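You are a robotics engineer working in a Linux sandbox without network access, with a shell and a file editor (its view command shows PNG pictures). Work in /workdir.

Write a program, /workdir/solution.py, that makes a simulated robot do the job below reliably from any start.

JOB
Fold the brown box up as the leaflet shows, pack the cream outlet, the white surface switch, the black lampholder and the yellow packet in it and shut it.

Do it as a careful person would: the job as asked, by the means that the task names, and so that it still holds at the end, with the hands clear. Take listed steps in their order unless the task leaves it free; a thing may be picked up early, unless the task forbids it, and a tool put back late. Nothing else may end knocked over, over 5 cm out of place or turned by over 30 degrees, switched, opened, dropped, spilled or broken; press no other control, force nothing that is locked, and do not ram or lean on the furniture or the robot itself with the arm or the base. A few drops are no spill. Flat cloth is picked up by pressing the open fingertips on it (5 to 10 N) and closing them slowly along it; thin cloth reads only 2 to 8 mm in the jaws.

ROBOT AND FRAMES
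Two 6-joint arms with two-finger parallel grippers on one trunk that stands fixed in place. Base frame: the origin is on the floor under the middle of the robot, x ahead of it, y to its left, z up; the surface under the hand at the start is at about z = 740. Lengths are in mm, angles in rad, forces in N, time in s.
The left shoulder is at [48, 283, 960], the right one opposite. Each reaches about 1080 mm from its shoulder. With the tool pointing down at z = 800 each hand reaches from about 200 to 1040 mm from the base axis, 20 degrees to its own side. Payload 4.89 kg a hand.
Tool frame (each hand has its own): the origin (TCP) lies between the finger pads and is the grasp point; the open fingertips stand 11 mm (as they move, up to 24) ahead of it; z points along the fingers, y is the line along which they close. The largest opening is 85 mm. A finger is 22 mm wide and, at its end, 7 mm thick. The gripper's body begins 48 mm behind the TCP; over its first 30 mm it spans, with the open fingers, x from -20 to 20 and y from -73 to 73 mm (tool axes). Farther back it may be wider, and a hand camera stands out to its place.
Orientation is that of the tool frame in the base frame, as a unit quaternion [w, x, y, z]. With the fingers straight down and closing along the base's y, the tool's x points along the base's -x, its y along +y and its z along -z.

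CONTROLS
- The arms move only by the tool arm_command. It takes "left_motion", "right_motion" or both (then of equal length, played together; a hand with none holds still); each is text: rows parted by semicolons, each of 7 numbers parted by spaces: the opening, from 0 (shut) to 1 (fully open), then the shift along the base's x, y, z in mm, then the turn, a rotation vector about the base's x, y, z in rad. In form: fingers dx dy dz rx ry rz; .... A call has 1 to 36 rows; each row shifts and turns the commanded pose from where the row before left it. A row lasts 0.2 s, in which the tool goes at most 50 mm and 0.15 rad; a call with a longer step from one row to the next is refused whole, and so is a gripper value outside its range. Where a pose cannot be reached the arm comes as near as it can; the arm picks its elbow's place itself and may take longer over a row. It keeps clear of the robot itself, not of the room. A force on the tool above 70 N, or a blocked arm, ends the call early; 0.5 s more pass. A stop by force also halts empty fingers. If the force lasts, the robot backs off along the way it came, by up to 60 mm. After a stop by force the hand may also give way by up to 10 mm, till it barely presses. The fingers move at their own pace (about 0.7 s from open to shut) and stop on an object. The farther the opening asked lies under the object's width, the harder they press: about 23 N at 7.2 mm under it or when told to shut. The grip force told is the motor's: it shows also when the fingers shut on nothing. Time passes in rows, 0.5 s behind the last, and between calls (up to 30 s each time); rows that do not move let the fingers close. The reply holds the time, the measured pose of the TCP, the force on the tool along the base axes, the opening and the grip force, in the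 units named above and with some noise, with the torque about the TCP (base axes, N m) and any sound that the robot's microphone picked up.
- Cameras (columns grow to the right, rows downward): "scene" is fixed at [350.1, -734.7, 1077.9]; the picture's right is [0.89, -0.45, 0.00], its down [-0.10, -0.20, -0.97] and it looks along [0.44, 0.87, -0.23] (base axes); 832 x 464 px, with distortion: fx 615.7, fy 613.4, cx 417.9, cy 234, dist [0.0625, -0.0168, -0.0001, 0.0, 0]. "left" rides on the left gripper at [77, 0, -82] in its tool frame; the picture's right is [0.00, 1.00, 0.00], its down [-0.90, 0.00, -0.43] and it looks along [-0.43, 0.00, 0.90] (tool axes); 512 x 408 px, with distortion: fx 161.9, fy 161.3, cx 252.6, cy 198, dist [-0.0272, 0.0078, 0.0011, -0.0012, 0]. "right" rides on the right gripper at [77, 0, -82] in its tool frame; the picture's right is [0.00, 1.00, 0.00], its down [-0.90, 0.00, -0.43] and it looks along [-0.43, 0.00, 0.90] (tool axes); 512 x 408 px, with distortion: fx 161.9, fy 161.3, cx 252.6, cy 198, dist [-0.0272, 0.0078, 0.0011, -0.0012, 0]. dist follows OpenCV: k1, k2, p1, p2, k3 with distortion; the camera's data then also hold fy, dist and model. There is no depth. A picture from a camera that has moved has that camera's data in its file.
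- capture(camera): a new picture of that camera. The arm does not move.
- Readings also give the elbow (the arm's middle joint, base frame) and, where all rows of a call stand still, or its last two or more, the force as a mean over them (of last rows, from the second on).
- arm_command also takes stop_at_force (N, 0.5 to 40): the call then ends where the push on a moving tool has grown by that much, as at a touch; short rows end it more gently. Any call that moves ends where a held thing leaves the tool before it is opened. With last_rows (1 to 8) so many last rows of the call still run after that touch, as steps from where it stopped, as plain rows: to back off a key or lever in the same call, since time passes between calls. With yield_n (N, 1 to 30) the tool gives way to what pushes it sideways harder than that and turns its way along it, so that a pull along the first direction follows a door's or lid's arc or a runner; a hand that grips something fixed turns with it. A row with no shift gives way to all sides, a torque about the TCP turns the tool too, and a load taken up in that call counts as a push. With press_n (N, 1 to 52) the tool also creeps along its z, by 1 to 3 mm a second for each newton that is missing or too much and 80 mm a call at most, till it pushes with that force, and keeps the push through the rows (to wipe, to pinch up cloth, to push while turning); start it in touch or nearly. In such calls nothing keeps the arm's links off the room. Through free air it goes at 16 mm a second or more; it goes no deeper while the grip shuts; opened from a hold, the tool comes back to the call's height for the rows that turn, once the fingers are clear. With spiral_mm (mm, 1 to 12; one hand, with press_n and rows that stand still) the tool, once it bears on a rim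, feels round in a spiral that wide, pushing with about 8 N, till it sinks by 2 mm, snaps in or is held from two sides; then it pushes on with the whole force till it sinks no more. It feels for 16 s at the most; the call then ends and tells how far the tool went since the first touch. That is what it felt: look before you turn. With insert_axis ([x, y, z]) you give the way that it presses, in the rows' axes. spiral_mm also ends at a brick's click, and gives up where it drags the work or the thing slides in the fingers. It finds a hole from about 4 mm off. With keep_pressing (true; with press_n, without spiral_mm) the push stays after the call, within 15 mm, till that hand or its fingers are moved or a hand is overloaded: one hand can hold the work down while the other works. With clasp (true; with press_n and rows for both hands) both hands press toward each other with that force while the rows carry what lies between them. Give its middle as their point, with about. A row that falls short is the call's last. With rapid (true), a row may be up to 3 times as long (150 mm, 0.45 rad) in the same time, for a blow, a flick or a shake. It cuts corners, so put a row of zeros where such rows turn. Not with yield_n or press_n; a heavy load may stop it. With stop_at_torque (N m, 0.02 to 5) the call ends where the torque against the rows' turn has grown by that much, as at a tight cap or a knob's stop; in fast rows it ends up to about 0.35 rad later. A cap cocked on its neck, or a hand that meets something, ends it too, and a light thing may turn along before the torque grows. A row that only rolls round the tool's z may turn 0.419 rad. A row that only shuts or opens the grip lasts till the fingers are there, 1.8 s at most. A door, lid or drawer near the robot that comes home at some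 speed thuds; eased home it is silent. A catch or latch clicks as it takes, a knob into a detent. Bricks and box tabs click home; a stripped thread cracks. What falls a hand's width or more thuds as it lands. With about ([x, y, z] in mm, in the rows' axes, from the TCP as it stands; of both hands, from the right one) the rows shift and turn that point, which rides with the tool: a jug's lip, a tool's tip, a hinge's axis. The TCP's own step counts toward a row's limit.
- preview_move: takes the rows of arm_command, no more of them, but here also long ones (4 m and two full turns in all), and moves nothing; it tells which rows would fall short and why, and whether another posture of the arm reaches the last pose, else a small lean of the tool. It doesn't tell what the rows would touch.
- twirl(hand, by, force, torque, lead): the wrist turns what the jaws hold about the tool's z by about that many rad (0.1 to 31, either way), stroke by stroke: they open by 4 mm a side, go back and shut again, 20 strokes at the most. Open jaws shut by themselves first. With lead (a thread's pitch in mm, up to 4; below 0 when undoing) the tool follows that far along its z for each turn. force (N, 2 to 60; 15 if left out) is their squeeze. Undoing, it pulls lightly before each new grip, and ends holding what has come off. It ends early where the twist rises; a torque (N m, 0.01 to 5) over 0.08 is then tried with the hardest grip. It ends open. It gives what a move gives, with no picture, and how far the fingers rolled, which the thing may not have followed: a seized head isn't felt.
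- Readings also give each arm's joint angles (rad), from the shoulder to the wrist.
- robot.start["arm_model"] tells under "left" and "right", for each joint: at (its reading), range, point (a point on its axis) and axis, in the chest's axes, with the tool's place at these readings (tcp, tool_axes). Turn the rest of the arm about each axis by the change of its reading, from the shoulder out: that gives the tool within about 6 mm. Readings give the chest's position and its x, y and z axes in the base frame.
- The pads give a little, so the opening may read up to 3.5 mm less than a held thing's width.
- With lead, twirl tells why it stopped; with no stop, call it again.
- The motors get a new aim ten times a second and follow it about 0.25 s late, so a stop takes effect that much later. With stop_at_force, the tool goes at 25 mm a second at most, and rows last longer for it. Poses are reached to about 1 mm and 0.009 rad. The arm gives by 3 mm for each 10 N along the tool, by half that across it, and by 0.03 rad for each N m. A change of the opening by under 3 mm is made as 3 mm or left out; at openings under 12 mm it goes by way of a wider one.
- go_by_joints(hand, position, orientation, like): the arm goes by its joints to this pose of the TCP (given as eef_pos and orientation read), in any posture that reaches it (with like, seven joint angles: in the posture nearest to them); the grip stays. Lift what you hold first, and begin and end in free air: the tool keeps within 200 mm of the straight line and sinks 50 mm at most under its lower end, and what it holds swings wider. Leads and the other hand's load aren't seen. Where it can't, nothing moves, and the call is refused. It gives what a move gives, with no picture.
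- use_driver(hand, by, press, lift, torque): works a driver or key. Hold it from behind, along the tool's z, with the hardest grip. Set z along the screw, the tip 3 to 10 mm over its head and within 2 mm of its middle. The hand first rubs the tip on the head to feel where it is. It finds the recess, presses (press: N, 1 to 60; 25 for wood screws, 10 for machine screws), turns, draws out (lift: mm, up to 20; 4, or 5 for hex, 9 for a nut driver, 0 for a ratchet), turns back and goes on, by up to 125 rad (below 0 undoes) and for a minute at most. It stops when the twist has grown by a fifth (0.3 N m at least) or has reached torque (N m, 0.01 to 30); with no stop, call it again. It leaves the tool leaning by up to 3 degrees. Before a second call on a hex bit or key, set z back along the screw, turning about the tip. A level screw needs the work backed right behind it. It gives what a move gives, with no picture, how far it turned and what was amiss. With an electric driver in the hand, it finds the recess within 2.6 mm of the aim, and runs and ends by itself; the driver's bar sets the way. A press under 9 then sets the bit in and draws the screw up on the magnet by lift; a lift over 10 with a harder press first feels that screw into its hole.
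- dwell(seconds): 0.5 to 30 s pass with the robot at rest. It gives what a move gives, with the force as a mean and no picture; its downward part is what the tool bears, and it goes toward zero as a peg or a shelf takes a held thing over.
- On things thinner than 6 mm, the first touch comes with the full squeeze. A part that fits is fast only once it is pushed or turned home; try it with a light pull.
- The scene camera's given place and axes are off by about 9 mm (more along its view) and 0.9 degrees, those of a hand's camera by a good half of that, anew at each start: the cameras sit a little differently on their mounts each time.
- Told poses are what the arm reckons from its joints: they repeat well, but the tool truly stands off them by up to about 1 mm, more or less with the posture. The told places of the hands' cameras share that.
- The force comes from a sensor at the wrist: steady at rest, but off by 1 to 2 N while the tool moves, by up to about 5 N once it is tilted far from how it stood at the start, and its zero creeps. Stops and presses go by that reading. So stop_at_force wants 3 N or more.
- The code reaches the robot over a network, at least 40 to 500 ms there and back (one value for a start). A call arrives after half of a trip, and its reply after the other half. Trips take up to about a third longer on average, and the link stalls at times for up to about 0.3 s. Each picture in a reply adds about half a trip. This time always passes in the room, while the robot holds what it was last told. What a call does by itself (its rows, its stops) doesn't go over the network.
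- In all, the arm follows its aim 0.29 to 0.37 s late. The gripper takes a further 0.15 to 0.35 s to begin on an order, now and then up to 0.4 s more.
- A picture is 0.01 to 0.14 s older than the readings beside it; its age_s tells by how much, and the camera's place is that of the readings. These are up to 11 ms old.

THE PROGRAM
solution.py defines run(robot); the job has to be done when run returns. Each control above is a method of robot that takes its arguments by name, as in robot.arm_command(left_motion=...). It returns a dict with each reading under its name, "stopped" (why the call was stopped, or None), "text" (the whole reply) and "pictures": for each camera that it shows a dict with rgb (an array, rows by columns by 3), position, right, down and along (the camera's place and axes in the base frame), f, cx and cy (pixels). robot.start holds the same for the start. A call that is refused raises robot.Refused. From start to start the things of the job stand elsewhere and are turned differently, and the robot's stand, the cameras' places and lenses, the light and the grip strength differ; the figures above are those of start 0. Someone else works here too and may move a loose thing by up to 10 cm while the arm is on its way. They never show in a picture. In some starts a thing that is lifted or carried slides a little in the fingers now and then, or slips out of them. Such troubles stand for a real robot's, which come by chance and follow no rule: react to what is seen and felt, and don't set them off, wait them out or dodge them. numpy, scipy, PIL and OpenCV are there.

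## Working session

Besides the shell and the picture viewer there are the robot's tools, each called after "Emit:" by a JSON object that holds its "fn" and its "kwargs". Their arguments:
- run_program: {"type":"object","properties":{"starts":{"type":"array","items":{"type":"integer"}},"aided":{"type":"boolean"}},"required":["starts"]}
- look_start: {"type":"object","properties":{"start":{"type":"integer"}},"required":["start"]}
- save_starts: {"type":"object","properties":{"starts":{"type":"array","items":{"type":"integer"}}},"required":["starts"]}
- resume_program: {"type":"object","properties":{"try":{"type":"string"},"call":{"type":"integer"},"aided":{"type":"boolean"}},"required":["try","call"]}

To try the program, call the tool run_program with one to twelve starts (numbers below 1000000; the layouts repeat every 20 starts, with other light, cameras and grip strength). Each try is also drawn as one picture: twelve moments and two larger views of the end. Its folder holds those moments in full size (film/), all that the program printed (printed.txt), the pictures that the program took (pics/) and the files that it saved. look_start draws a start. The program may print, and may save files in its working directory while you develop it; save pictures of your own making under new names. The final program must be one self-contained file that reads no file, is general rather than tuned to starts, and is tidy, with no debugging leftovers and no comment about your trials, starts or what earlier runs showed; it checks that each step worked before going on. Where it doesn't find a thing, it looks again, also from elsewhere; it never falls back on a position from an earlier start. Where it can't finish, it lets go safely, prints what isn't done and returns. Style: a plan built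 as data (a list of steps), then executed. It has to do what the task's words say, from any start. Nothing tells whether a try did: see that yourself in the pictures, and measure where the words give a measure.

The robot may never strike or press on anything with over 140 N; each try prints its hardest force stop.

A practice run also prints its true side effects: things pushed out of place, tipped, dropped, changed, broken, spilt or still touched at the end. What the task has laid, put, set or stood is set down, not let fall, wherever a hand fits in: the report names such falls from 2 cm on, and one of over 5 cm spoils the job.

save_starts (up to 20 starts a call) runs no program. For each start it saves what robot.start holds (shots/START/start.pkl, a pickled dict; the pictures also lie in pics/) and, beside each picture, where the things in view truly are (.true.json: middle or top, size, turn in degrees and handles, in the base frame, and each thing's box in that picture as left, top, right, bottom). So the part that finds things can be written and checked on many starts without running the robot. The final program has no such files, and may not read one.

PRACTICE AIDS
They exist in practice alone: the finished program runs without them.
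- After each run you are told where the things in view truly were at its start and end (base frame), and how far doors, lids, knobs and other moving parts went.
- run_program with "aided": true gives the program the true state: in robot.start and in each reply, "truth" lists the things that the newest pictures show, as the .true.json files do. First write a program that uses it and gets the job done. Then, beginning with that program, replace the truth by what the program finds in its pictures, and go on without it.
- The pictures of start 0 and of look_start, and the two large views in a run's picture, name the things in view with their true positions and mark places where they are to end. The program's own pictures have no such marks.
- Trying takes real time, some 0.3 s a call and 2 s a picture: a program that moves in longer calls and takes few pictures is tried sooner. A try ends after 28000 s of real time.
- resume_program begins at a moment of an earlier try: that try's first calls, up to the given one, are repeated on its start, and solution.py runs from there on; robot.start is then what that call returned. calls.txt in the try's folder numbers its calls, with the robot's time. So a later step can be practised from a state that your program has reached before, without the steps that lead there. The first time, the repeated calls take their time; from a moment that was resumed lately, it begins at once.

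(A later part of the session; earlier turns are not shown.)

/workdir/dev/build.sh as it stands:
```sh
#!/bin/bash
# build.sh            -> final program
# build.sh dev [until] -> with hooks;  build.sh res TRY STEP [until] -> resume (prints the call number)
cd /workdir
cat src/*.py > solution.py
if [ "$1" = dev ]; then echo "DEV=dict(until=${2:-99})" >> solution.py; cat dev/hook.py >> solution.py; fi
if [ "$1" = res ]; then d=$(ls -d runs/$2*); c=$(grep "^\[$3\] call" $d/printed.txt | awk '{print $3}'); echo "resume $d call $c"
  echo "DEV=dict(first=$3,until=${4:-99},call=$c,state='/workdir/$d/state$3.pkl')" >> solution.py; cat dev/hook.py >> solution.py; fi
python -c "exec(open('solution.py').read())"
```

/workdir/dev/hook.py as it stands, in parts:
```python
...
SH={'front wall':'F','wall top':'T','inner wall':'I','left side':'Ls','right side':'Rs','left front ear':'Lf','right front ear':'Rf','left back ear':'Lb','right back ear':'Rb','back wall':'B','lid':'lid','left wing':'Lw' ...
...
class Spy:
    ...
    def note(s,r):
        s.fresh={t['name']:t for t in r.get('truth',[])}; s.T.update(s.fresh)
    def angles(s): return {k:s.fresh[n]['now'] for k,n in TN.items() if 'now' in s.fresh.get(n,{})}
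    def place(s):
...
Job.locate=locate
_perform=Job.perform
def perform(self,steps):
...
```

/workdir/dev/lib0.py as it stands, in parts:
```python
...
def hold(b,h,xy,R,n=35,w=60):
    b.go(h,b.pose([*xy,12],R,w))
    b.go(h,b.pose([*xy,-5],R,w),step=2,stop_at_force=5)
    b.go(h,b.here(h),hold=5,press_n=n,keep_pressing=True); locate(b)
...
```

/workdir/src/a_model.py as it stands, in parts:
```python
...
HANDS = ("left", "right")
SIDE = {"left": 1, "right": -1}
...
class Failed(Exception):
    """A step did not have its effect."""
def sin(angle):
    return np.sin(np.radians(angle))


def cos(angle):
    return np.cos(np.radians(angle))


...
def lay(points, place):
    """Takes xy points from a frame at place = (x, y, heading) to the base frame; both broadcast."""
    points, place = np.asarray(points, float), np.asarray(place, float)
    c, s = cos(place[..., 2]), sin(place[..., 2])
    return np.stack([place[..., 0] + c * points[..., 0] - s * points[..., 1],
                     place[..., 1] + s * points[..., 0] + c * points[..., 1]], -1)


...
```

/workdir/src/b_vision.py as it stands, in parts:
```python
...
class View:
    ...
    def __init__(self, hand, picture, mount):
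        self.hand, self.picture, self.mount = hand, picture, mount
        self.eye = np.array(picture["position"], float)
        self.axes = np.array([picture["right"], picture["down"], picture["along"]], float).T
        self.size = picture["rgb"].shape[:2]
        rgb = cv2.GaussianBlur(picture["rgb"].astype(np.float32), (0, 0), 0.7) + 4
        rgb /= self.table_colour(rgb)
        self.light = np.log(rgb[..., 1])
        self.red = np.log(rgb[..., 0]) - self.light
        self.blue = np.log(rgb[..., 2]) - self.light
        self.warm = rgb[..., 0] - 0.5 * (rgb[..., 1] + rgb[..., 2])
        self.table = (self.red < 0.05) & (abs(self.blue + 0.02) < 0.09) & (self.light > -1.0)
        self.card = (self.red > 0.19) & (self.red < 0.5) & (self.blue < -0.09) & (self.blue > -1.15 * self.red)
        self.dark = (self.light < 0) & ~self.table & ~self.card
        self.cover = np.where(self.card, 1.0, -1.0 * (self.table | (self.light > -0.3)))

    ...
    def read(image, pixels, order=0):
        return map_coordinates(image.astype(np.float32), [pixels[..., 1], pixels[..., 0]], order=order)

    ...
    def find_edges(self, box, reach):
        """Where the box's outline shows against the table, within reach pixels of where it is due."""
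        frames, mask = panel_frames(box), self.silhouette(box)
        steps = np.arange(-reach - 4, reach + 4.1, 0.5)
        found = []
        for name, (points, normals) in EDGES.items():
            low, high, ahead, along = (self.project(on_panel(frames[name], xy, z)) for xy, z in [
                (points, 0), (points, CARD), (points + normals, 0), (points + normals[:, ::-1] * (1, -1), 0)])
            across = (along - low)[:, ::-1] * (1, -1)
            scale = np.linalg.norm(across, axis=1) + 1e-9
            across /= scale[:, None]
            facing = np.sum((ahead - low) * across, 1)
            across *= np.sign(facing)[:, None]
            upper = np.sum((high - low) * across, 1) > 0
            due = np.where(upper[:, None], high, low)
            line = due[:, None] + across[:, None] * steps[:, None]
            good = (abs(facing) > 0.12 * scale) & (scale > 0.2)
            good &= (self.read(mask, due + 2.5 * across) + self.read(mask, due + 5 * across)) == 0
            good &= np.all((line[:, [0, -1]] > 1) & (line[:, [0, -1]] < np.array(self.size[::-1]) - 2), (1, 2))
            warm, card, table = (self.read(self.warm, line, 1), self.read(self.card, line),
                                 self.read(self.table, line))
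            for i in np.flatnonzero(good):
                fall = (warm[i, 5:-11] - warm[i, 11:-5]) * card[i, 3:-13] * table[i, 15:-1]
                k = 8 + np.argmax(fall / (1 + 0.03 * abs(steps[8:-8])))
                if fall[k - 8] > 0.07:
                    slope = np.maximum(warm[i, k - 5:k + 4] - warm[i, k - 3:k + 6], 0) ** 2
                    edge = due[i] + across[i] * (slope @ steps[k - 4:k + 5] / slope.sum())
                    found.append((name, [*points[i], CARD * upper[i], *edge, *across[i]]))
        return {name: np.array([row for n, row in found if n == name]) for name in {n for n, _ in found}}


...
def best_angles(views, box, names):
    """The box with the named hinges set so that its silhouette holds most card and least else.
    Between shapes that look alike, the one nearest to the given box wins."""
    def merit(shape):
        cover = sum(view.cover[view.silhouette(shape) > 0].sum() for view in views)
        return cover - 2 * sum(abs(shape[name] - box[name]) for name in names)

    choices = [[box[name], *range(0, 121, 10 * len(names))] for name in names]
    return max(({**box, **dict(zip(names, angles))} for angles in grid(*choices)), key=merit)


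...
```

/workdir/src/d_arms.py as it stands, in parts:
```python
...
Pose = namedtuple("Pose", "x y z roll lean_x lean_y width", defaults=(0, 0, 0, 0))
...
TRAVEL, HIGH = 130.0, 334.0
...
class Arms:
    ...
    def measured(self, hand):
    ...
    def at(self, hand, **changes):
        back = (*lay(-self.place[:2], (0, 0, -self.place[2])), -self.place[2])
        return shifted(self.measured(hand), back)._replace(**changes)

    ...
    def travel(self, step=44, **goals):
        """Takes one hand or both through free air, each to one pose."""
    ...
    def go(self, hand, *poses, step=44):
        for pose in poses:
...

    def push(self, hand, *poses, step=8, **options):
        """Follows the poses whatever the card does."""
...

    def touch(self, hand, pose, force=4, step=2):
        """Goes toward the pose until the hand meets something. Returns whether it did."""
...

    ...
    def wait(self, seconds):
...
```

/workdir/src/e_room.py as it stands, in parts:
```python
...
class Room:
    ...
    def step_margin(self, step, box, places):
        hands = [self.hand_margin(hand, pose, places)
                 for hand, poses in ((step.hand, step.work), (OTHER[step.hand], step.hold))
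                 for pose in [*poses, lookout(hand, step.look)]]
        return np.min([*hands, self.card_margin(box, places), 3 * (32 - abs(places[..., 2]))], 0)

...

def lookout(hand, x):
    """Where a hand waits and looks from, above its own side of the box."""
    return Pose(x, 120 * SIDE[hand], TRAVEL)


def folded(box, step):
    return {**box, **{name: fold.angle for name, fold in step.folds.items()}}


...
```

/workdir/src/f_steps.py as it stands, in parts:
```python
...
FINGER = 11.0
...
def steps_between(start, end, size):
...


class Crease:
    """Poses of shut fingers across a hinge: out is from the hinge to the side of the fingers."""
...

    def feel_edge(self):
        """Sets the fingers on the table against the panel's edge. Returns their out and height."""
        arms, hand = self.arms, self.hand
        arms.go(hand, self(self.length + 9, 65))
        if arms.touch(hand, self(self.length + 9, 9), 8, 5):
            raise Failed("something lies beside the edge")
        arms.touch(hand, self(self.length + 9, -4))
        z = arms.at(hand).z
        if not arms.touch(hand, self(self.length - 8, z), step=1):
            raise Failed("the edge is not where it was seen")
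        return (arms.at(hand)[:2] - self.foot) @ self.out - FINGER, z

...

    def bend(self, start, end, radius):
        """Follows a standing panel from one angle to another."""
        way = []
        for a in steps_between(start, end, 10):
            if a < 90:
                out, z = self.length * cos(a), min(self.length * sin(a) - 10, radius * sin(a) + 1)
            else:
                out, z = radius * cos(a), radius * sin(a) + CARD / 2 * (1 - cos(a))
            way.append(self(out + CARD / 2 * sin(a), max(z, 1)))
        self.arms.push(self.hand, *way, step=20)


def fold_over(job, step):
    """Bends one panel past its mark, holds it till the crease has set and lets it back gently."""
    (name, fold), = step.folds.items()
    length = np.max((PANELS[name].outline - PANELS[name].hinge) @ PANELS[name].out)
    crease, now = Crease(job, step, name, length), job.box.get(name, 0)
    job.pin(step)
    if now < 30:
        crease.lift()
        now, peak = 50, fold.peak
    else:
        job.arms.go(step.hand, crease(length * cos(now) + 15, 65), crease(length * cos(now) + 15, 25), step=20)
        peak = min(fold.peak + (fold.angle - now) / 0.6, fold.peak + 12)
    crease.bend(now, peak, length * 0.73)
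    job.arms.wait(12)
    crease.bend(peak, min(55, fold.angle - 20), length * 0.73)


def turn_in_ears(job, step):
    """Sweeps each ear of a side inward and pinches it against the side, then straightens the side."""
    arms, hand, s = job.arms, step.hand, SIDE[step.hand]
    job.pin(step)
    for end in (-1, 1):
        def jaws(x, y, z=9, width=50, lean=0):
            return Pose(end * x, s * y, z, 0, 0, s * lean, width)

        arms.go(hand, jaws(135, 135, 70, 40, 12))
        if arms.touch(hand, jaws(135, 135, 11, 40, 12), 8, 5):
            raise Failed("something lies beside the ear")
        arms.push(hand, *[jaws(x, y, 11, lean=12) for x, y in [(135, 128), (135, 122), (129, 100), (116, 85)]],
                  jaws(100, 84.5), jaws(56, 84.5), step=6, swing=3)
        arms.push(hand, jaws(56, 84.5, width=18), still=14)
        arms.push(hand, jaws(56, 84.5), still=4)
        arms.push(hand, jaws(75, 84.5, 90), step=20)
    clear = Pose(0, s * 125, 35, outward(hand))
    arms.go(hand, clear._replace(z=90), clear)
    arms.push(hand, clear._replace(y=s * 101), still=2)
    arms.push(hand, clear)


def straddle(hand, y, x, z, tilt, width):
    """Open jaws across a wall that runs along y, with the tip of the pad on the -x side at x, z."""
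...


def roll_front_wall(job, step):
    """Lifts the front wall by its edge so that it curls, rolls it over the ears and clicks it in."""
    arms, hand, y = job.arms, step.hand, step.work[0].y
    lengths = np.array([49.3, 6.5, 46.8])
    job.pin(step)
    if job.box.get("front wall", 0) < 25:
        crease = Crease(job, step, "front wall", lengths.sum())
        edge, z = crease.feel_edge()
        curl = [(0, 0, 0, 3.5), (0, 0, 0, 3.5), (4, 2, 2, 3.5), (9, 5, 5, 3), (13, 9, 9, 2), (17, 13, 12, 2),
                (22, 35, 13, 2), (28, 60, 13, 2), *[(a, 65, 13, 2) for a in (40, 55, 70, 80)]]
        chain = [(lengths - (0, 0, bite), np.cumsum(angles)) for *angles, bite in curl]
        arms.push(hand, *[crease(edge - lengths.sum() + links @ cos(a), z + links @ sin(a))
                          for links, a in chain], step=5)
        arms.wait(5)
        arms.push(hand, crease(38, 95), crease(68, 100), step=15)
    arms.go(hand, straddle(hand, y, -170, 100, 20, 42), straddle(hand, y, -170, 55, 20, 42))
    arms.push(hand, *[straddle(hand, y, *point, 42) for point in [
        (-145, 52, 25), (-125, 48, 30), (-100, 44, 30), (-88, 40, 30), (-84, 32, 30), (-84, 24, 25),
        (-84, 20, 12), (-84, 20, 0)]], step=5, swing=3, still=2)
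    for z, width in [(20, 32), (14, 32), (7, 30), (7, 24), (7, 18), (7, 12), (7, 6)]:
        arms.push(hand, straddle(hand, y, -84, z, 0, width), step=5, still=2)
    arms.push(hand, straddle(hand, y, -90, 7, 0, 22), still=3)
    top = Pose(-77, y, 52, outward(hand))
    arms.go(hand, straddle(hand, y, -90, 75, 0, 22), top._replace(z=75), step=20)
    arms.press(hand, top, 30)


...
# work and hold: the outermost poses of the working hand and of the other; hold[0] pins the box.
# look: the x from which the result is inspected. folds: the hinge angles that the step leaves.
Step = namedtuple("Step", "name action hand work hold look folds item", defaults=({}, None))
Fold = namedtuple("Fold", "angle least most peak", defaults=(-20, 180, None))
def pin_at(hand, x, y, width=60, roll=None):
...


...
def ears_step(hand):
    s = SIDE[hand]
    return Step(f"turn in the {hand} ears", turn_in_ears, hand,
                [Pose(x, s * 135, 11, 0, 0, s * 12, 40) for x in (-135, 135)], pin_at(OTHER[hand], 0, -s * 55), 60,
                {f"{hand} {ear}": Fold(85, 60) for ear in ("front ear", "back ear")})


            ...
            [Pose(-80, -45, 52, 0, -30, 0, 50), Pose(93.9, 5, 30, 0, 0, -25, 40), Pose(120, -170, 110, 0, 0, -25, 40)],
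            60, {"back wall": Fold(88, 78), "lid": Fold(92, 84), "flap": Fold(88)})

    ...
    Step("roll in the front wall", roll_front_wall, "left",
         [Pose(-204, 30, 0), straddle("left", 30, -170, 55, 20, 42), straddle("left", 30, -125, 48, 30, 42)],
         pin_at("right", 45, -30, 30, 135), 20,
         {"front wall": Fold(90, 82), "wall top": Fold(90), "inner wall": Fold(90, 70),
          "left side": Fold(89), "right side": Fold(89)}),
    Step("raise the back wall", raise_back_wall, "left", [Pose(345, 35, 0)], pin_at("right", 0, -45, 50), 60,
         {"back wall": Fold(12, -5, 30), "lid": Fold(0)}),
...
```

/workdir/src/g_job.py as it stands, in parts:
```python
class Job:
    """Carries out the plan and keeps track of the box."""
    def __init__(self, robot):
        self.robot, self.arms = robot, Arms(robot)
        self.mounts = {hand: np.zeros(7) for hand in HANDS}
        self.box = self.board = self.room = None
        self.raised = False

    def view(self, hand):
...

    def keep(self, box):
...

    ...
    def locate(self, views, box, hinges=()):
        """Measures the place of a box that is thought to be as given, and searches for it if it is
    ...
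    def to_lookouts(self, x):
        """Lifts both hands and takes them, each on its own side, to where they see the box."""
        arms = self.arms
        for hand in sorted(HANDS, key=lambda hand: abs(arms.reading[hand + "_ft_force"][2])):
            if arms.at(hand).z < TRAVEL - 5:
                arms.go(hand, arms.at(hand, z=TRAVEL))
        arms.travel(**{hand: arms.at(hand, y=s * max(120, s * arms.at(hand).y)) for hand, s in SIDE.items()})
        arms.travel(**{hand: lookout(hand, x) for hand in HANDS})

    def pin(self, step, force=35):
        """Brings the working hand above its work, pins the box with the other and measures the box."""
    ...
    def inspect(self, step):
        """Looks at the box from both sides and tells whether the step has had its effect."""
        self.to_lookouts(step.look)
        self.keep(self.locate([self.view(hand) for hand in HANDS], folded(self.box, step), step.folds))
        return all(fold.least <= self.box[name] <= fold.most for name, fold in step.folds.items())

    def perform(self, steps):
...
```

View /tmp/a.png

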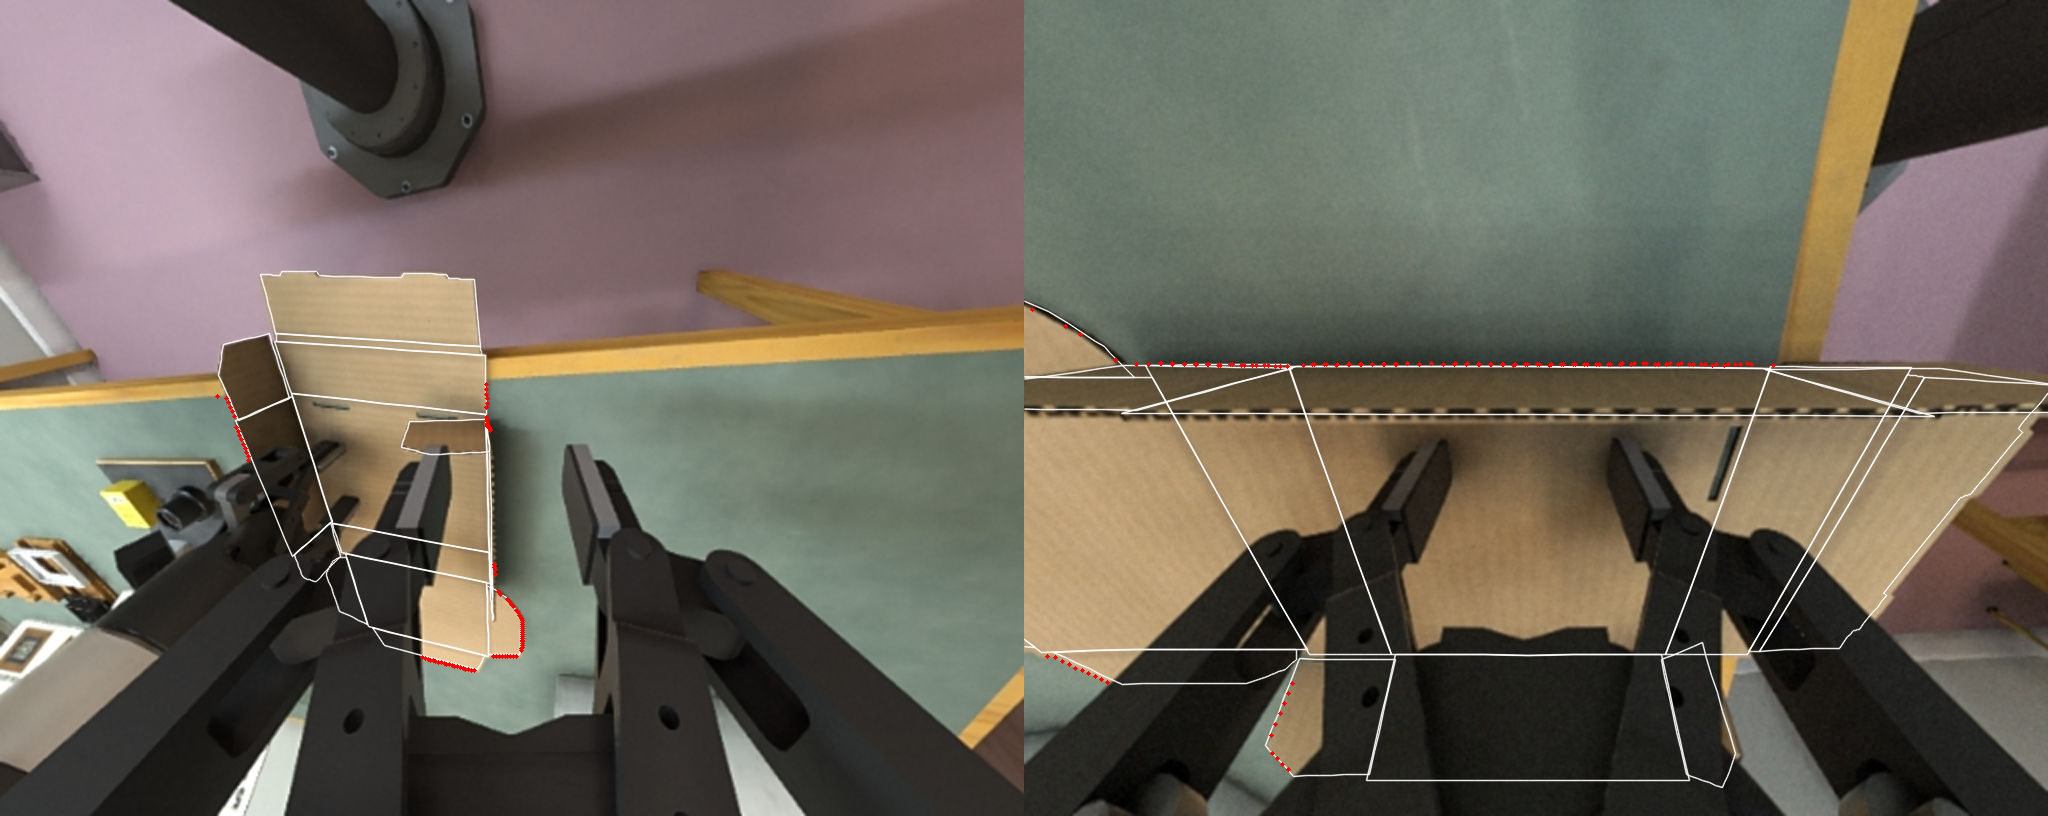

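```bash
cd /workdir && python - <<'EOF'
p='/workdir/src/b_vision.py'; s=open(p).read()
s=s.replace("self.warm = rgb[..., 0] - 0.5 * (rgb[..., 1] + rgb[..., 2])","self.warm = rgb @ np.float32([0.7, 0.4, -1.1])")
s=s.replace("        self.dark = (self.light < 0)","        self.bare = self.table | (self.blue > 0.05) & (self.light > -0.7)\n        self.dark = (self.light < 0)")
s=s.replace('''            warm, card, table = (self.read(self.warm, line, 1), self.read(self.card, line),
                                 self.read(self.table, line))
''','''            warm, card, bare = self.read(self.warm, line, 1), self.read(self.card, line), self.read(self.bare, line)
''').replace("* table[i, 15:-1]","* bare[i, 15:-1]").replace("shows against the table, within","shows against table or floor, within")
s=s.replace("choices = [[box[name], *range(0, 121, 10 * len(names))] for name in names]","choices = [[box[name], *range(0, 101, 10 * len(names))] for name in names]")
open(p,'w').write(s)
EOF
python dev/t6.py 041; sed -i 's/abs(facing) > 0.12 \* scale/abs(facing) > 0.25 * scale/' src/b_vision.py; python dev/t6.py 041
```

```text
041_start0/look0077.pkl [-0.8 -2.1  0.6] Ls78/80 0.5s
041_start0/look0327.pkl [ 0.7 -2.8  1. ] Rf87/93 Rb94/91 1.1s
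041_start16/look0240.pkl [-0.1  0.4 -0. ] Lf112/93 Lb86/86 1.0s
041_start16/look0365.pkl [ 0.2  0.2 -0.2] F4/3 T18/26 I6/nan 2.0s
041_start16/look0407.pkl [0.6 0.1 0. ] F5/3 T18/26 I5/nan 2.0s
041_start16/look0449.pkl [ 0.3  0.3 -0. ] F4/3 T18/26 I6/nan 2.1s
041_start2/look0121.pkl [-2.5 -3.7  0.2] Ls77/80 0.4s
041_start2/look0269.pkl [-0.5 -0.7 -0. ] F90/89 T39/88 I96/91 1.9s
041_start9/look0075.pkl [-3.2 -1.8  0.3] Rs83/79 0.4s
0 42 mean [0.04, 0.06, 0.08] sd [0.54, 0.48, 0.24]
1 37 mean [-0.32, -0.23, 0.05] sd [0.8, 0.95, 0.28]
041_start0/look0077.pkl [-0.8 -2.1  0.6] Ls78/80 0.4s
041_start0/look0206.pkl [-0.2  0.3  0.2] Lf115/94 Lb87/87 1.0s
041_start0/look0327.pkl [ 0.8 -3.   1.1] Rf86/93 Rb95/91 1.0s
041_start16/look0240.pkl [-0.1  0.4  0. ] Lf112/93 Lb86/86 1.0s
041_start16/look0365.pkl [ 0.1  0.2 -0.2] F4/3 T18/26 I5/nan 2.0s
041_start16/look0407.pkl [0.6 0.1 0. ] F5/3 T18/26 I5/nan 2.0s
041_start16/look0449.pkl [ 0.3  0.3 -0. ] F4/3 T19/26 I5/nan 2.1s
041_start2/look0121.pkl [-2.4 -3.9  0.3] Ls77/80 0.5s
041_start2/look0180.pkl [-0.9  0.2 -0.4] Lf121/92 Lb88/89 1.0s
041_start2/look0269.pkl [-0.5 -1.1  0.1] F89/89 T82/88 I90/91 1.9s
041_start9/look0075.pkl [-3.3 -1.9  0.3] Rs84/79 0.5s
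0 42 mean [0.05, 0.04, 0.08] sd [0.56, 0.62, 0.24]
1 37 mean [-0.33, -0.24, 0.06] sd [0.79, 0.98, 0.28]
```

```bash
cd /workdir && sed -i 's/abs(facing) > 0.25 \* scale/abs(facing) > 0.12 * scale/' src/b_vision.py && python - <<'EOF'
p='/workdir/src/f_steps.py'; s=open(p).read()
a=s.index('    def feel_edge'); b=s.index('    def bend')
s=s[:a]+'''    def now(self):
        pose = self.arms.at(self.hand)
        return (pose[:2] - self.foot) @ self.out - FINGER, pose.z

    def shove(self, force, *poses, **options):
        """Follows the poses while pushing toward the hinge with a steady force."""
        inward = [*lay(-self.out, (0, 0, self.arms.place[2])), 0]
        self.arms.push(self.hand, *poses, step=5, press_n=force, insert_axis=inward, **options)

    def feel_edge(self, force):
        """Sets the fingers on the table and pushes them against the panel's edge."""
        arms, hand = self.arms, self.hand
        arms.go(hand, self(self.length + 8, 65))
        if arms.touch(hand, self(self.length + 8, 9), 8, 5):
            raise Failed("something lies beside the edge")
        arms.touch(hand, self(self.length + 8, -4))
        self.shove(force, arms.at(hand), still=2)
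        if abs(self.now()[0] - self.length) > 12:
            raise Failed("the edge is not where it was seen")
        return self.now()

    def loosen(self, force, way):
        """Raises a flat edge by friction, through the given points (in, up), and lets it go. It then
        stays high enough for the fingers to get a firm hold. Returns where they found it."""
        edge, z = self.feel_edge(force)
        self.shove(force, *[self(edge - inward, z + up) for inward, up in way])
        out, top = self.now()
        self.arms.push(self.hand, self(out + 12, top), step=5, still=1)
        self.arms.go(self.hand, self(edge + 5, z + 1), step=10)
        if out < edge - way[-1][0] - 8:
            raise Failed("the fingers slip off the edge")
        return edge, z

    def lift(self):
        """Lifts a flat panel by half a right angle."""
        def arc(a):
            return self.length * (1 - cos(a)), self.length * sin(a)

        edge, z = self.loosen(13, [arc(a) for a in range(3, 25, 3)])
        way = [(7, 4.5), (7, 4.5), (14, 4.5), (20, 4), (30, 3), (40, 2), (50, 1)]
        self.arms.push(self.hand, *[self(edge - bite - arc(a)[0], z - 5 + arc(a)[1]) for a, bite in way], step=5)

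'''+s[b:]
s=s.replace('''        arms.go(hand, jaws(135, 135, 70, 40, 12))
        if arms.touch(hand, jaws(135, 135, 11, 40, 12), 8, 5):''','''        arms.go(hand, jaws(135, 137, 70, 22, 12))
        if arms.touch(hand, jaws(135, 137, 11, 22, 12), 8, 5):''')
s=s.replace("[Pose(x, s * 135, 11, 0, 0, s * 12, 40) for x in (-135, 135)]","[Pose(x, s * 135, 11, 0, 0, s * 12, 40) for x in (-135, 135)]")
s=s.replace('''        arms.push(hand, *[jaws(x, y, 11, lean=12) for x, y in [(135, 128), (135, 122), (129, 100), (116, 85)]],
''','''        arms.push(hand, jaws(135, 130, 11, 22, 12), jaws(135, 128, 11, 50, 12), still=2)
        arms.push(hand, *[jaws(x, y, 11, lean=12) for x, y in [(135, 122), (129, 100), (116, 85)]],
''')
a=s.index('def roll_front_wall'); b=s.index('    arms.go(hand, straddle(hand, y, -170, 100')
s=s[:a]+'''def roll_front_wall(job, step):
    """Lifts the front wall by its edge so that it curls, rolls it over the ears and clicks it in."""
    arms, hand, y = job.arms, step.hand, 30
    links = np.array([49.3, 6.5, 46.8])

    def curl(*angles, bite=0):
        bent, slopes = links - (0, 0, bite), np.cumsum(angles)
        return links.sum() - bent @ cos(slopes), bent @ sin(slopes)

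    job.pin(step)
    if job.box.get("front wall", 0) < 25:
        crease = Crease(job, step, "front wall", links.sum())
        edge, z = crease.loosen(8, [curl(4, 2, 2), curl(9, 5, 5), curl(13, 9, 9), curl(17, 13, 12)])
        way = [*[curl(4, 2, 2, bite=3.5)] * 2, curl(9, 5, 5, bite=3), curl(13, 9, 9, bite=2),
               *[curl(*angles, 13, bite=2) for angles in [(17, 13), (22, 35), (28, 60), (40, 65), (55, 65), (70, 65), (80, 65)]]]
        arms.push(hand, *[crease(edge - inward, z + max(up - 9, 0) + 0.5) for inward, up in way], step=5)
        arms.wait(5)
        arms.push(hand, crease(38, 95), crease(68, 100), step=15)
'''+s[b:]
s=s.replace("[Pose(-204, 30, 0), straddle","[Pose(-204, 18, 0), straddle")
s=s.replace('''        edge, z = crease.feel_edge()

        def at_edge(a):
            bite, drop = np.interp(a, [0, 30, 60], [3, 2.5, 2.5]), np.interp(a, [30, 60], [0, 10])
            return crease(edge - length + (length - bite) * cos(a) + 2 * sin(a), z + (length - bite) * sin(a) - drop)

        arms.push(hand, at_edge(0), *map(at_edge, steps_between(0, 30, 3)), step=5)
        arms.push(hand, *map(at_edge, steps_between(33, 90, 4)), step=10, still=3)
        job.raised = True
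''','''        edge, z = crease.feel_edge(6)

        def at_edge(a):
            drop = np.interp(a, [30, 60], [0, 10])
            return crease(edge - length * (1 - cos(a)) + 3 * sin(a), z + length * sin(a) - drop)

        crease.shove(6, *map(at_edge, steps_between(0, 33, 3)))
        if crease.now()[0] < edge - length * (1 - cos(33)) - 25:
            raise Failed("the fingers slip off the edge")
        job.note('33')
        arms.push(hand, *map(at_edge, steps_between(36, 60, 4)), step=10)
        job.note('60')
        arms.push(hand, *map(at_edge, steps_between(63, 90, 4)), step=10, still=3)
        job.note('90')
''')
s=s.replace('''Step = namedtuple("Step", "name action hand work hold look folds item", defaults=({}, None))''','''Step = namedtuple("Step", "name action hand work hold look folds sets item", defaults=({}, {}, None))''')
s=s.replace('''         pin_at("right", 45, -30, 30, 135), 20,
         {"front wall": Fold(90, 82), "wall top": Fold(90), "inner wall": Fold(90, 70),
          "left side": Fold(89), "right side": Fold(89)}),''','''         pin_at("right", 45, -30, 30, 135), 55,
         {"front wall": Fold(90, 82, 100), "wall top": Fold(90), "inner wall": Fold(90)},
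         {"wall top": 90, "inner wall": 90, "left side": 89, "right side": 89}),''')
s=s.replace('''60, {"back wall": Fold(88, 78), "lid": Fold(92, 84), "flap": Fold(88)})''','''60, {"back wall": Fold(88, 78), "lid": Fold(92, 84)}, {"flap": 88})''')
s=s.replace("# look: the x from which the result is inspected. folds: the hinge angles that the step leaves.","# look: the x from which the result is inspected. folds: the hinge angles that are then measured.\n# sets: those that follow from them.")
open(p,'w').write(s)
p='/workdir/src/e_room.py'; s=open(p).read()
s=s.replace("for pose in [*poses, lookout(hand, step.look)]]","for pose in [*poses, *lookouts(hand, step.look)]]")
s=s.replace('''def lookout(hand, x):
    """Where a hand waits and looks from, above its own side of the box."""
    return Pose(x, 120 * SIDE[hand], TRAVEL)''','''def lookouts(hand, x):
    """Where a hand waits and looks from, above its own side of the box, and where it takes a second look."""
    return Pose(x, 120 * SIDE[hand], TRAVEL), Pose(x - 65, 80 * SIDE[hand], TRAVEL)''')
s=s.replace("return {**box, **{name: fold.angle for name, fold in step.folds.items()}}","return box | {name: fold.angle for name, fold in step.folds.items()} | step.sets")
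open(p,'w').write(s)
p='/workdir/src/g_job.py'; s=open(p).read()
s=s.replace("arms.travel(**{hand: lookout(hand, x) for hand in HANDS})","arms.travel(**{hand: lookouts(hand, x)[0] for hand in HANDS})")
s=s.replace('''        self.keep(self.locate([self.view(hand) for hand in HANDS], folded(self.box, step), step.folds))
        return all(fold.least <= self.box[name] <= fold.most for name, fold in step.folds.items())
''','''        views = [self.view(hand) for hand in HANDS]
        self.arms.travel(**{hand: lookouts(hand, step.look)[1] for hand in HANDS})
        self.keep(self.locate(views + [self.view(hand) for hand in HANDS], folded(self.box, step), step.folds))
        done = all(fold.least <= self.box[name] <= fold.most for name, fold in step.folds.items())
        if done:
            self.box |= step.sets
        return done
''')
s=s.replace("        self.raised = False\n","")
open(p,'w').write(s)
p='/workdir/dev/hook.py'; s=open(p).read()
s=s.replace("_perform=Job.perform","""def _note(self,tag):
    S=self.robot; S.capture(camera='scene'); print('  note',tag,' '.join(f'{SH[k]}{v:.0f}' for k,v in S.angles().items() if k in ('back wall','lid','flap')),file=S.log,flush=True)
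Job.note=_note
_perform=Job.perform""")
open(p,'w').write(s)
EOF
grep -n "lookout(" dev/*.py src/*.py; sed -n '/^def raise_back_wall/,/^def raise_lid/p' src/f_steps.py; cat dev/t5.py | head -40
```

```text
def raise_back_wall(job, step):
    """Lifts the flat lid by the edge of its flap until the back wall stands, then lays it down
    again, because wings and flap can only be creased on the table."""
    arms, hand, length = job.arms, step.hand, 243.3
    crease = Crease(job, step, "back wall", length)
    job.pin(step)
    if job.box.get("back wall", 0) < 8:
        edge, z = crease.feel_edge(6)

        def at_edge(a):
            drop = np.interp(a, [30, 60], [0, 10])
            return crease(edge - length * (1 - cos(a)) + 3 * sin(a), z + length * sin(a) - drop)

        crease.shove(6, *map(at_edge, steps_between(0, 33, 3)))
        if crease.now()[0] < edge - length * (1 - cos(33)) - 25:
            raise Failed("the fingers slip off the edge")
        job.note('33')
        arms.push(hand, *map(at_edge, steps_between(36, 60, 4)), step=10)
        job.note('60')
        arms.push(hand, *map(at_edge, steps_between(63, 90, 4)), step=10, still=3)
        job.note('90')
        arms.push(hand, *map(at_edge, steps_between(90, 60, 4)), step=10)
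        arms.push(hand, crease(length * cos(60) + 90, length * sin(60) - 10), step=10)
    arms.go(hand, arms.at(hand, z=270), crease(20, 270), crease(20, 150))
    arms.push(hand, *[crease(150 * cos(a) - 2 * FINGER, 150 * sin(a) + CARD) for a in steps_between(70, 3, 8)], step=15)
    arms.press(hand, crease(150 - 2 * FINGER, CARD), 8)
    arms.wait(12)
    arms.push(hand, arms.at(hand, z=80), step=5)


def raise_lid(job, step):
import sys,time,pickle,json,glob,os; sys.path.insert(0,'dev'); from truth import *
exec(''.join(open(f).read() for f in sorted(glob.glob('src/*.py'))))
np.set_printoptions(precision=0,suppress=True,linewidth=200)
def synth(s):
    T=start_truth(s); r=Room.__new__(Room); cells=grid(*map(np.arange,r.SHAPE))*r.CELL+r.CORNER
    fp=T.get('white face plate'); 
    xe,yl=(fp['centre'][0]-320,fp['centre'][1]+1255) if fp else XY[s]
    T.setdefault('card box leaflet',dict(centre=[xe+483,yl-930],yaw=-96))
    N=['cream outlet','white surface switch','black lampholder','yellow packet']
    T.setdefault('small black board',dict(centre=np.mean([T[n]['centre'] for n in N],0),yaw=T[N[0]]['yaw']))
    def rect(t,sz): return np.max(abs(lay(cells-t['centre'][:2],(0,0,-t['yaw'])))-sz,1)
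    tall=(rect(T['card box leaflet'],np.array([210,96.5]))<2)|((cells[:,0]>xe+420)&(cells[:,1]>yl-385))|(cells[:,0]>xe+770)|((cells[:,1]>yl-20)&(cells[:,0]>xe+30))
    tall=np.maximum.accumulate(tall.reshape(r.SHAPE),0); bd=rect(T['small black board'],BOARD).reshape(r.SHAPE)<0
    r.gaps={n:(distance_transform_edt(~t)-distance_transform_edt(t))*4 for n,t in (('tall',tall),('any',tall|bd))}; r.edge=xe+5
    t=T['brown box']; return r,dict(x=t['centre'][0],y=t['centre'][1],heading=wrap(t['yaw']+90)),(xe,yl)
XY={1:(270,610),2:(420,710),3:(470,810),4:(270,660),5:(370,760),6:(320,760),7:(270,760),8:(420,660),9:(420,660),10:(470,760),12:(370,610),13:(420,810),14:(270,660),15:(470,660),17:(370,760),18:(370,710),19:(420,710)}
if __name__=='__main__':
  ST={}
  for s in map(int,sys.argv[1:]) if sys.argv[1:] else range(20):
    r,box,xy=synth(s); out=f'{s} {xy} {place_of(box)}:'; t=time.time()
    for i,step in enumerate(PLAN):
        m=r.step_margin(step,box,place_of(box))
        if m<=0:
            g,served=r.station(PLAN[i:],box); legs=0; worst=99
            while effort(place_of(box),g)>1 and legs<12:
                p=r.next_place(box,g); worst=min(worst,r.card_margin(box,np.linspace(place_of(box),p,8)[1:]).min()); box.update(zip(PLACE,p)); legs+=1
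            out+=f' |{i}:{g} n{len(served)} legs{legs}({worst:.0f})'; m=r.step_margin(step,box,place_of(box))
        ST[s,i]=place_of(box).tolist(); out+=f' {m:.0f}'; box=folded(box,step)
    print(out,'%.0fs'%(time.time()-t))
  json.dump([[*k,v] for k,v in ST.items()],open('my/stations.json','w'))
```

```bash
cd /workdir && python - <<'EOF'
p='/workdir/src/f_steps.py'; s=open(p).read()
a=s.index('    def lift(self)'); b=s.index('    def bend')
s=s[:a]+'''    def arc(self, angle):
        return self.length * (1 - cos(angle)), self.length * sin(angle)

    def lift(self, edge, z, way, drop):
        """Follows a loosened edge through the given angles, biting into its way by so many mm."""
        self.arms.push(self.hand, *[self(edge - bite - self.arc(a)[0], z + max(self.arc(a)[1] - drop, 1))
                                    for a, bite in way], step=5)

'''+s[b:]
s=s.replace('''        crease.lift()
        now, peak''','''        edge, z = crease.loosen(13, [crease.arc(a) for a in range(3, 25, 3)])
        crease.lift(edge, z, [(7, 4.5), (7, 4.5), (14, 4.5), (20, 4), (30, 3), (40, 2), (50, 1)], 5)
        now, peak''')
a=s.index('        edge, z = crease.feel_edge(6)'); b=s.index('    arms.go(hand, arms.at(hand, z=270)')
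s=s[:a]+'''        edge, z = crease.loosen(6, [crease.arc(a) for a in (*range(3, 19, 3), 19, 15, 11, 8)])
        job.note('loose')
        crease.lift(edge, z, [(a, 3) for a in (2, *range(2, 46, 3))], 8)
        job.note('45')
        crease.bend(48, 90, length)
        job.note('90')
        crease.bend(90, 50, length)
        arms.push(hand, crease(length * cos(50) + 60, length * sin(50) - 10), step=10)
        job.note('rest')
'''+s[b:]
s=s.replace('''            if a < 90:
                out, z = self.length''','''            if a <= 90:
                out, z = self.length''')
open(p,'w').write(s)
EOF
sed -n '/^class Crease/,/^def turn_in/p' src/f_steps.py; time python dev/t5.py
```

```text
class Crease:
    """Poses of shut fingers across a hinge: out is from the hinge to the side of the fingers."""

    def __init__(self, job, step, name, length):
        self.arms, self.hand, self.pose, self.length = job.arms, step.hand, step.work[0], length
        self.out = PANELS[name].out
        self.foot = self.pose[:2] - self.out * ((self.pose[:2] - PANELS[name].hinge) @ self.out)

    def __call__(self, out, z):
        x, y = self.foot + self.out * (out + FINGER)
        return self.pose._replace(x=x, y=y, z=z)

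    def now(self):
        pose = self.arms.at(self.hand)
        return (pose[:2] - self.foot) @ self.out - FINGER, pose.z

    def shove(self, force, *poses, **options):
        """Follows the poses while pushing toward the hinge with a steady force."""
        inward = [*lay(-self.out, (0, 0, self.arms.place[2])), 0]
        self.arms.push(self.hand, *poses, step=5, press_n=force, insert_axis=inward, **options)

    def feel_edge(self, force):
        """Sets the fingers on the table and pushes them against the panel's edge."""
        arms, hand = self.arms, self.hand
        arms.go(hand, self(self.length + 8, 65))
        if arms.touch(hand, self(self.length + 8, 9), 8, 5):
            raise Failed("something lies beside the edge")
        arms.touch(hand, self(self.length + 8, -4))
        self.shove(force, arms.at(hand), still=2)
        if abs(self.now()[0] - self.length) > 12:
            raise Failed("the edge is not where it was seen")
        return self.now()

    def loosen(self, force, way):
        """Raises a flat edge by friction, through the given points (in, up), and lets it go. It then
        stays high enough for the fingers to get a firm hold. Returns where they found it."""
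        edge, z = self.feel_edge(force)
        self.shove(force, *[self(edge - inward, z + up) for inward, up in way])
        out, top = self.now()
        self.arms.push(self.hand, self(out + 12, top), step=5, still=1)
        self.arms.go(self.hand, self(edge + 5, z + 1), step=10)
        if out < edge - way[-1][0] - 8:
            raise Failed("the fingers slip off the edge")
        return edge, z

    def arc(self, angle):
        return self.length * (1 - cos(angle)), self.length * sin(angle)

    def lift(self, edge, z, way, drop):
        """Follows a loosened edge through the given angles, biting into its way by so many mm."""
        self.arms.push(self.hand, *[self(edge - bite - self.arc(a)[0], z + max(self.arc(a)[1] - drop, 1))
                                    for a, bite in way], step=5)

    def bend(self, start, end, radius):
        """Follows a standing panel from one angle to another."""
        way = []
        for a in steps_between(start, end, 10):
            if a <= 90:
                out, z = self.length * cos(a), min(self.length * sin(a) - 10, radius * sin(a) + 1)
            else:
                out, z = radius * cos(a), radius * sin(a) + CARD / 2 * (1 - cos(a))
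            way.append(self(out + CARD / 2 * sin(a), max(z, 1)))
        self.arms.push(self.hand, *way, step=20)


def fold_over(job, step):
    """Bends one panel past its mark, holds it till the crease has set and lets it back gently."""
    (name, fold), = step.folds.items()
    length = np.max((PANELS[name].outline - PANELS[name].hinge) @ PANELS[name].out)
    crease, now = Crease(job, step, name, length), job.box.get(name, 0)
    job.pin(step)
    if now < 30:
        edge, z = crease.loosen(13, [crease.arc(a) for a in range(3, 25, 3)])
        crease.lift(edge, z, [(7, 4.5), (7, 4.5), (14, 4.5), (20, 4), (30, 3), (40, 2), (50, 1)], 5)
        now, peak = 50, fold.peak
    else:
        job.arms.go(step.hand, crease(length * cos(now) + 15, 65), crease(length * cos(now) + 15, 25), step=20)
        peak = min(fold.peak + (fold.angle - now) / 0.6, fold.peak + 12)
    crease.bend(now, peak, length * 0.73)
    job.arms.wait(12)
    crease.bend(peak, min(55, fold.angle - 20), length * 0.73)


def turn_in_ears(job, step):
0 (470.0, 760.0) [719. 238.  -8.]: 32 27 |2:[573. 222.   0.] n8 legs1(11) 11 11 11 11 11 11 11 11 8 8 8 8 8 3s
1 (270.0, 610.0) [487.  47.  -2.]: |0:[469.  87.  -5.] n4 legs1(8) 26 26 26 26 |4:[525.  87.  -5.] n2 legs1(24) 24 24 |6:[397.  55.  -5.] n4 legs2(16) 11 13 10 10 |10:[453.  79.  -5.] n5 legs1(25) 27 27 27 27 27 10s
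2 (420, 710) [623. 174.   4.]: 3 3 3 3 |4:[539. 158.  -5.] n11 legs1(11) 19 19 19 17 17 17 19 19 19 19 19 3s
3 (470, 810) [683. 255. -16.]: |0:[573. 223.   0.] n15 legs1(-30) 10 10 10 10 10 10 10 10 10 10 10 10 10 10 10 4s
4 (270.0, 660.0) [496. 105.  -3.]: 10 10 10 10 |4:[525. 129.  -5.] n2 legs1(13) 26 26 |6:[389. 105.  -5.] n3 legs2(16) 19 16 16 |9:[501. 161. -15.] n6 legs2(19) 20 25 25 25 25 25 7s
5 (370, 760) [547. 238.  -2.]: 13 13 13 13 |4:[497. 190.  10.] n4 legs1(14) 20 20 20 20 1 7 |10:[497. 190.   0.] n5 legs1(22) 30 30 30 30 30 4s
6 (320.0, 760.0) [572. 191.   7.]: 2 10 10 |3:[463. 175.  10.] n5 legs1(23) 8 10 35 19 15 |8:[455. 183.  25.] n2 legs1(8) 11 11 |10:[455. 175.   5.] n5 legs1(14) 26 26 26 26 26 6s
7 (320.0, 760.0) [503. 207.   9.]: |0:[511. 215.   0.] n4 legs1(3) 27 27 26 27 |4:[583. 215.   0.] n2 legs1(27) 27 27 |6:[439. 127.  10.] n9 legs2(12) 12 12 12 10 12 12 12 12 12 9s
8 (420, 660) [671. 130. -10.]: 7 7 |2:[531. 114.   0.] n13 legs1(11) 19 19 19 19 17 17 19 19 15 15 15 15 15 3s
9 (420, 660) [683. 150. -30.]: |0:[531. 134.   0.] n10 legs2(-31) 18 18 18 18 18 18 18 16 18 14 |10:[547. 126.  -5.] n5 legs1(19) 27 27 27 27 27 5s
10 (470, 760) [678. 210.   2.]: 14 24 24 6 |4:[573. 210.   0.] n11 legs1(10) 10 10 10 10 10 10 10 10 10 10 10 3s
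11 (420.0, 760.0) [685. 244. 120.]: |0:[547. 180.   5.] n15 legs4(1) 19 27 27 27 27 27 27 20 27 27 22 22 22 22 22 4s
12 (370, 610) [548.  36.  -1.]: |0:[481.  60.   0.] n15 legs1(2) 18 18 18 18 18 18 17 17 18 18 18 18 18 18 18 4s
13 (420, 810) [641. 284.  -7.]: 21 21 5 21 |4:[579. 252.   5.] n2 legs1(23) 26 26 |6:[539. 260.  -5.] n9 legs1(19) 19 15 19 18 19 19 19 19 19 5s
14 (270.0, 660.0) [462. 131. -12.]: 7 7 7 7 |4:[525. 139.  -5.] n2 legs2(5) 19 19 |6:[397.  75.   5.] n3 legs3(19) 21 20 25 |9:[429.  59.  10.] n6 legs1(14) 14 17 17 17 17 17 7s
15 (470, 660) [674. 127. -27.]: |0:[573. 119.   0.] n15 legs2(-25) 10 10 10 10 10 10 10 10 10 10 10 10 10 10 10 4s
16 (270.0, 810.0) [526. 266.  -8.]: 6 7 |2:[461. 306. -10.] n2 legs1(12) 24 27 |4:[533. 226.  10.] n2 legs1(20) 19 17 |6:[389. 266.   5.] n3 legs1(18) 18 19 19 |9:[517. 330. -20.] n1 legs3(22) 26 |10:[493. 250.   0.] n5 legs1(26) 14 14 14 14 14 11s
17 (370, 760) [594. 176.  13.]: 12 14 14 |3:[497. 200.  10.] n6 legs2(14) 20 13 10 8 16 11 1 |10:[497. 200.   0.] n5 legs1(22) 29 29 29 29 29 4s
18 (370, 710) [560. 146.  -5.]: 0 0 0 0 |4:[497. 122.   5.] n11 legs1(7) 27 27 27 23 27 27 27 27 27 27 27 3s
19 (420.0, 710.0) [603. 178. 108.]: |0:[531. 162.   0.] n15 legs4(11) 18 18 18 18 18 18 16 18 18 18 18 18 18 18 18 4s
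real	1m43.896s
user	1m32.458s
sys	0m11.205s
```

```bash
cd /workdir && python - <<'EOF'
p='/workdir/src/f_steps.py'; s=open(p).read()
s=s.replace('''        crease.bend(48, 90, length)
        job.note('90')
        crease.bend(90, 50, length)''','''        crease.bend(48, 94, length - 10)
        job.note('90')
        crease.bend(94, 50, length - 10)''')
s=s.replace('''raise_back_wall, "left", [Pose(345, 35, 0)]''','''raise_back_wall, "left", [Pose(345, 45, 0)]''')
open(p,'w').write(s)
EOF
dev/build.sh dev 10
```

```text
(no output)
```

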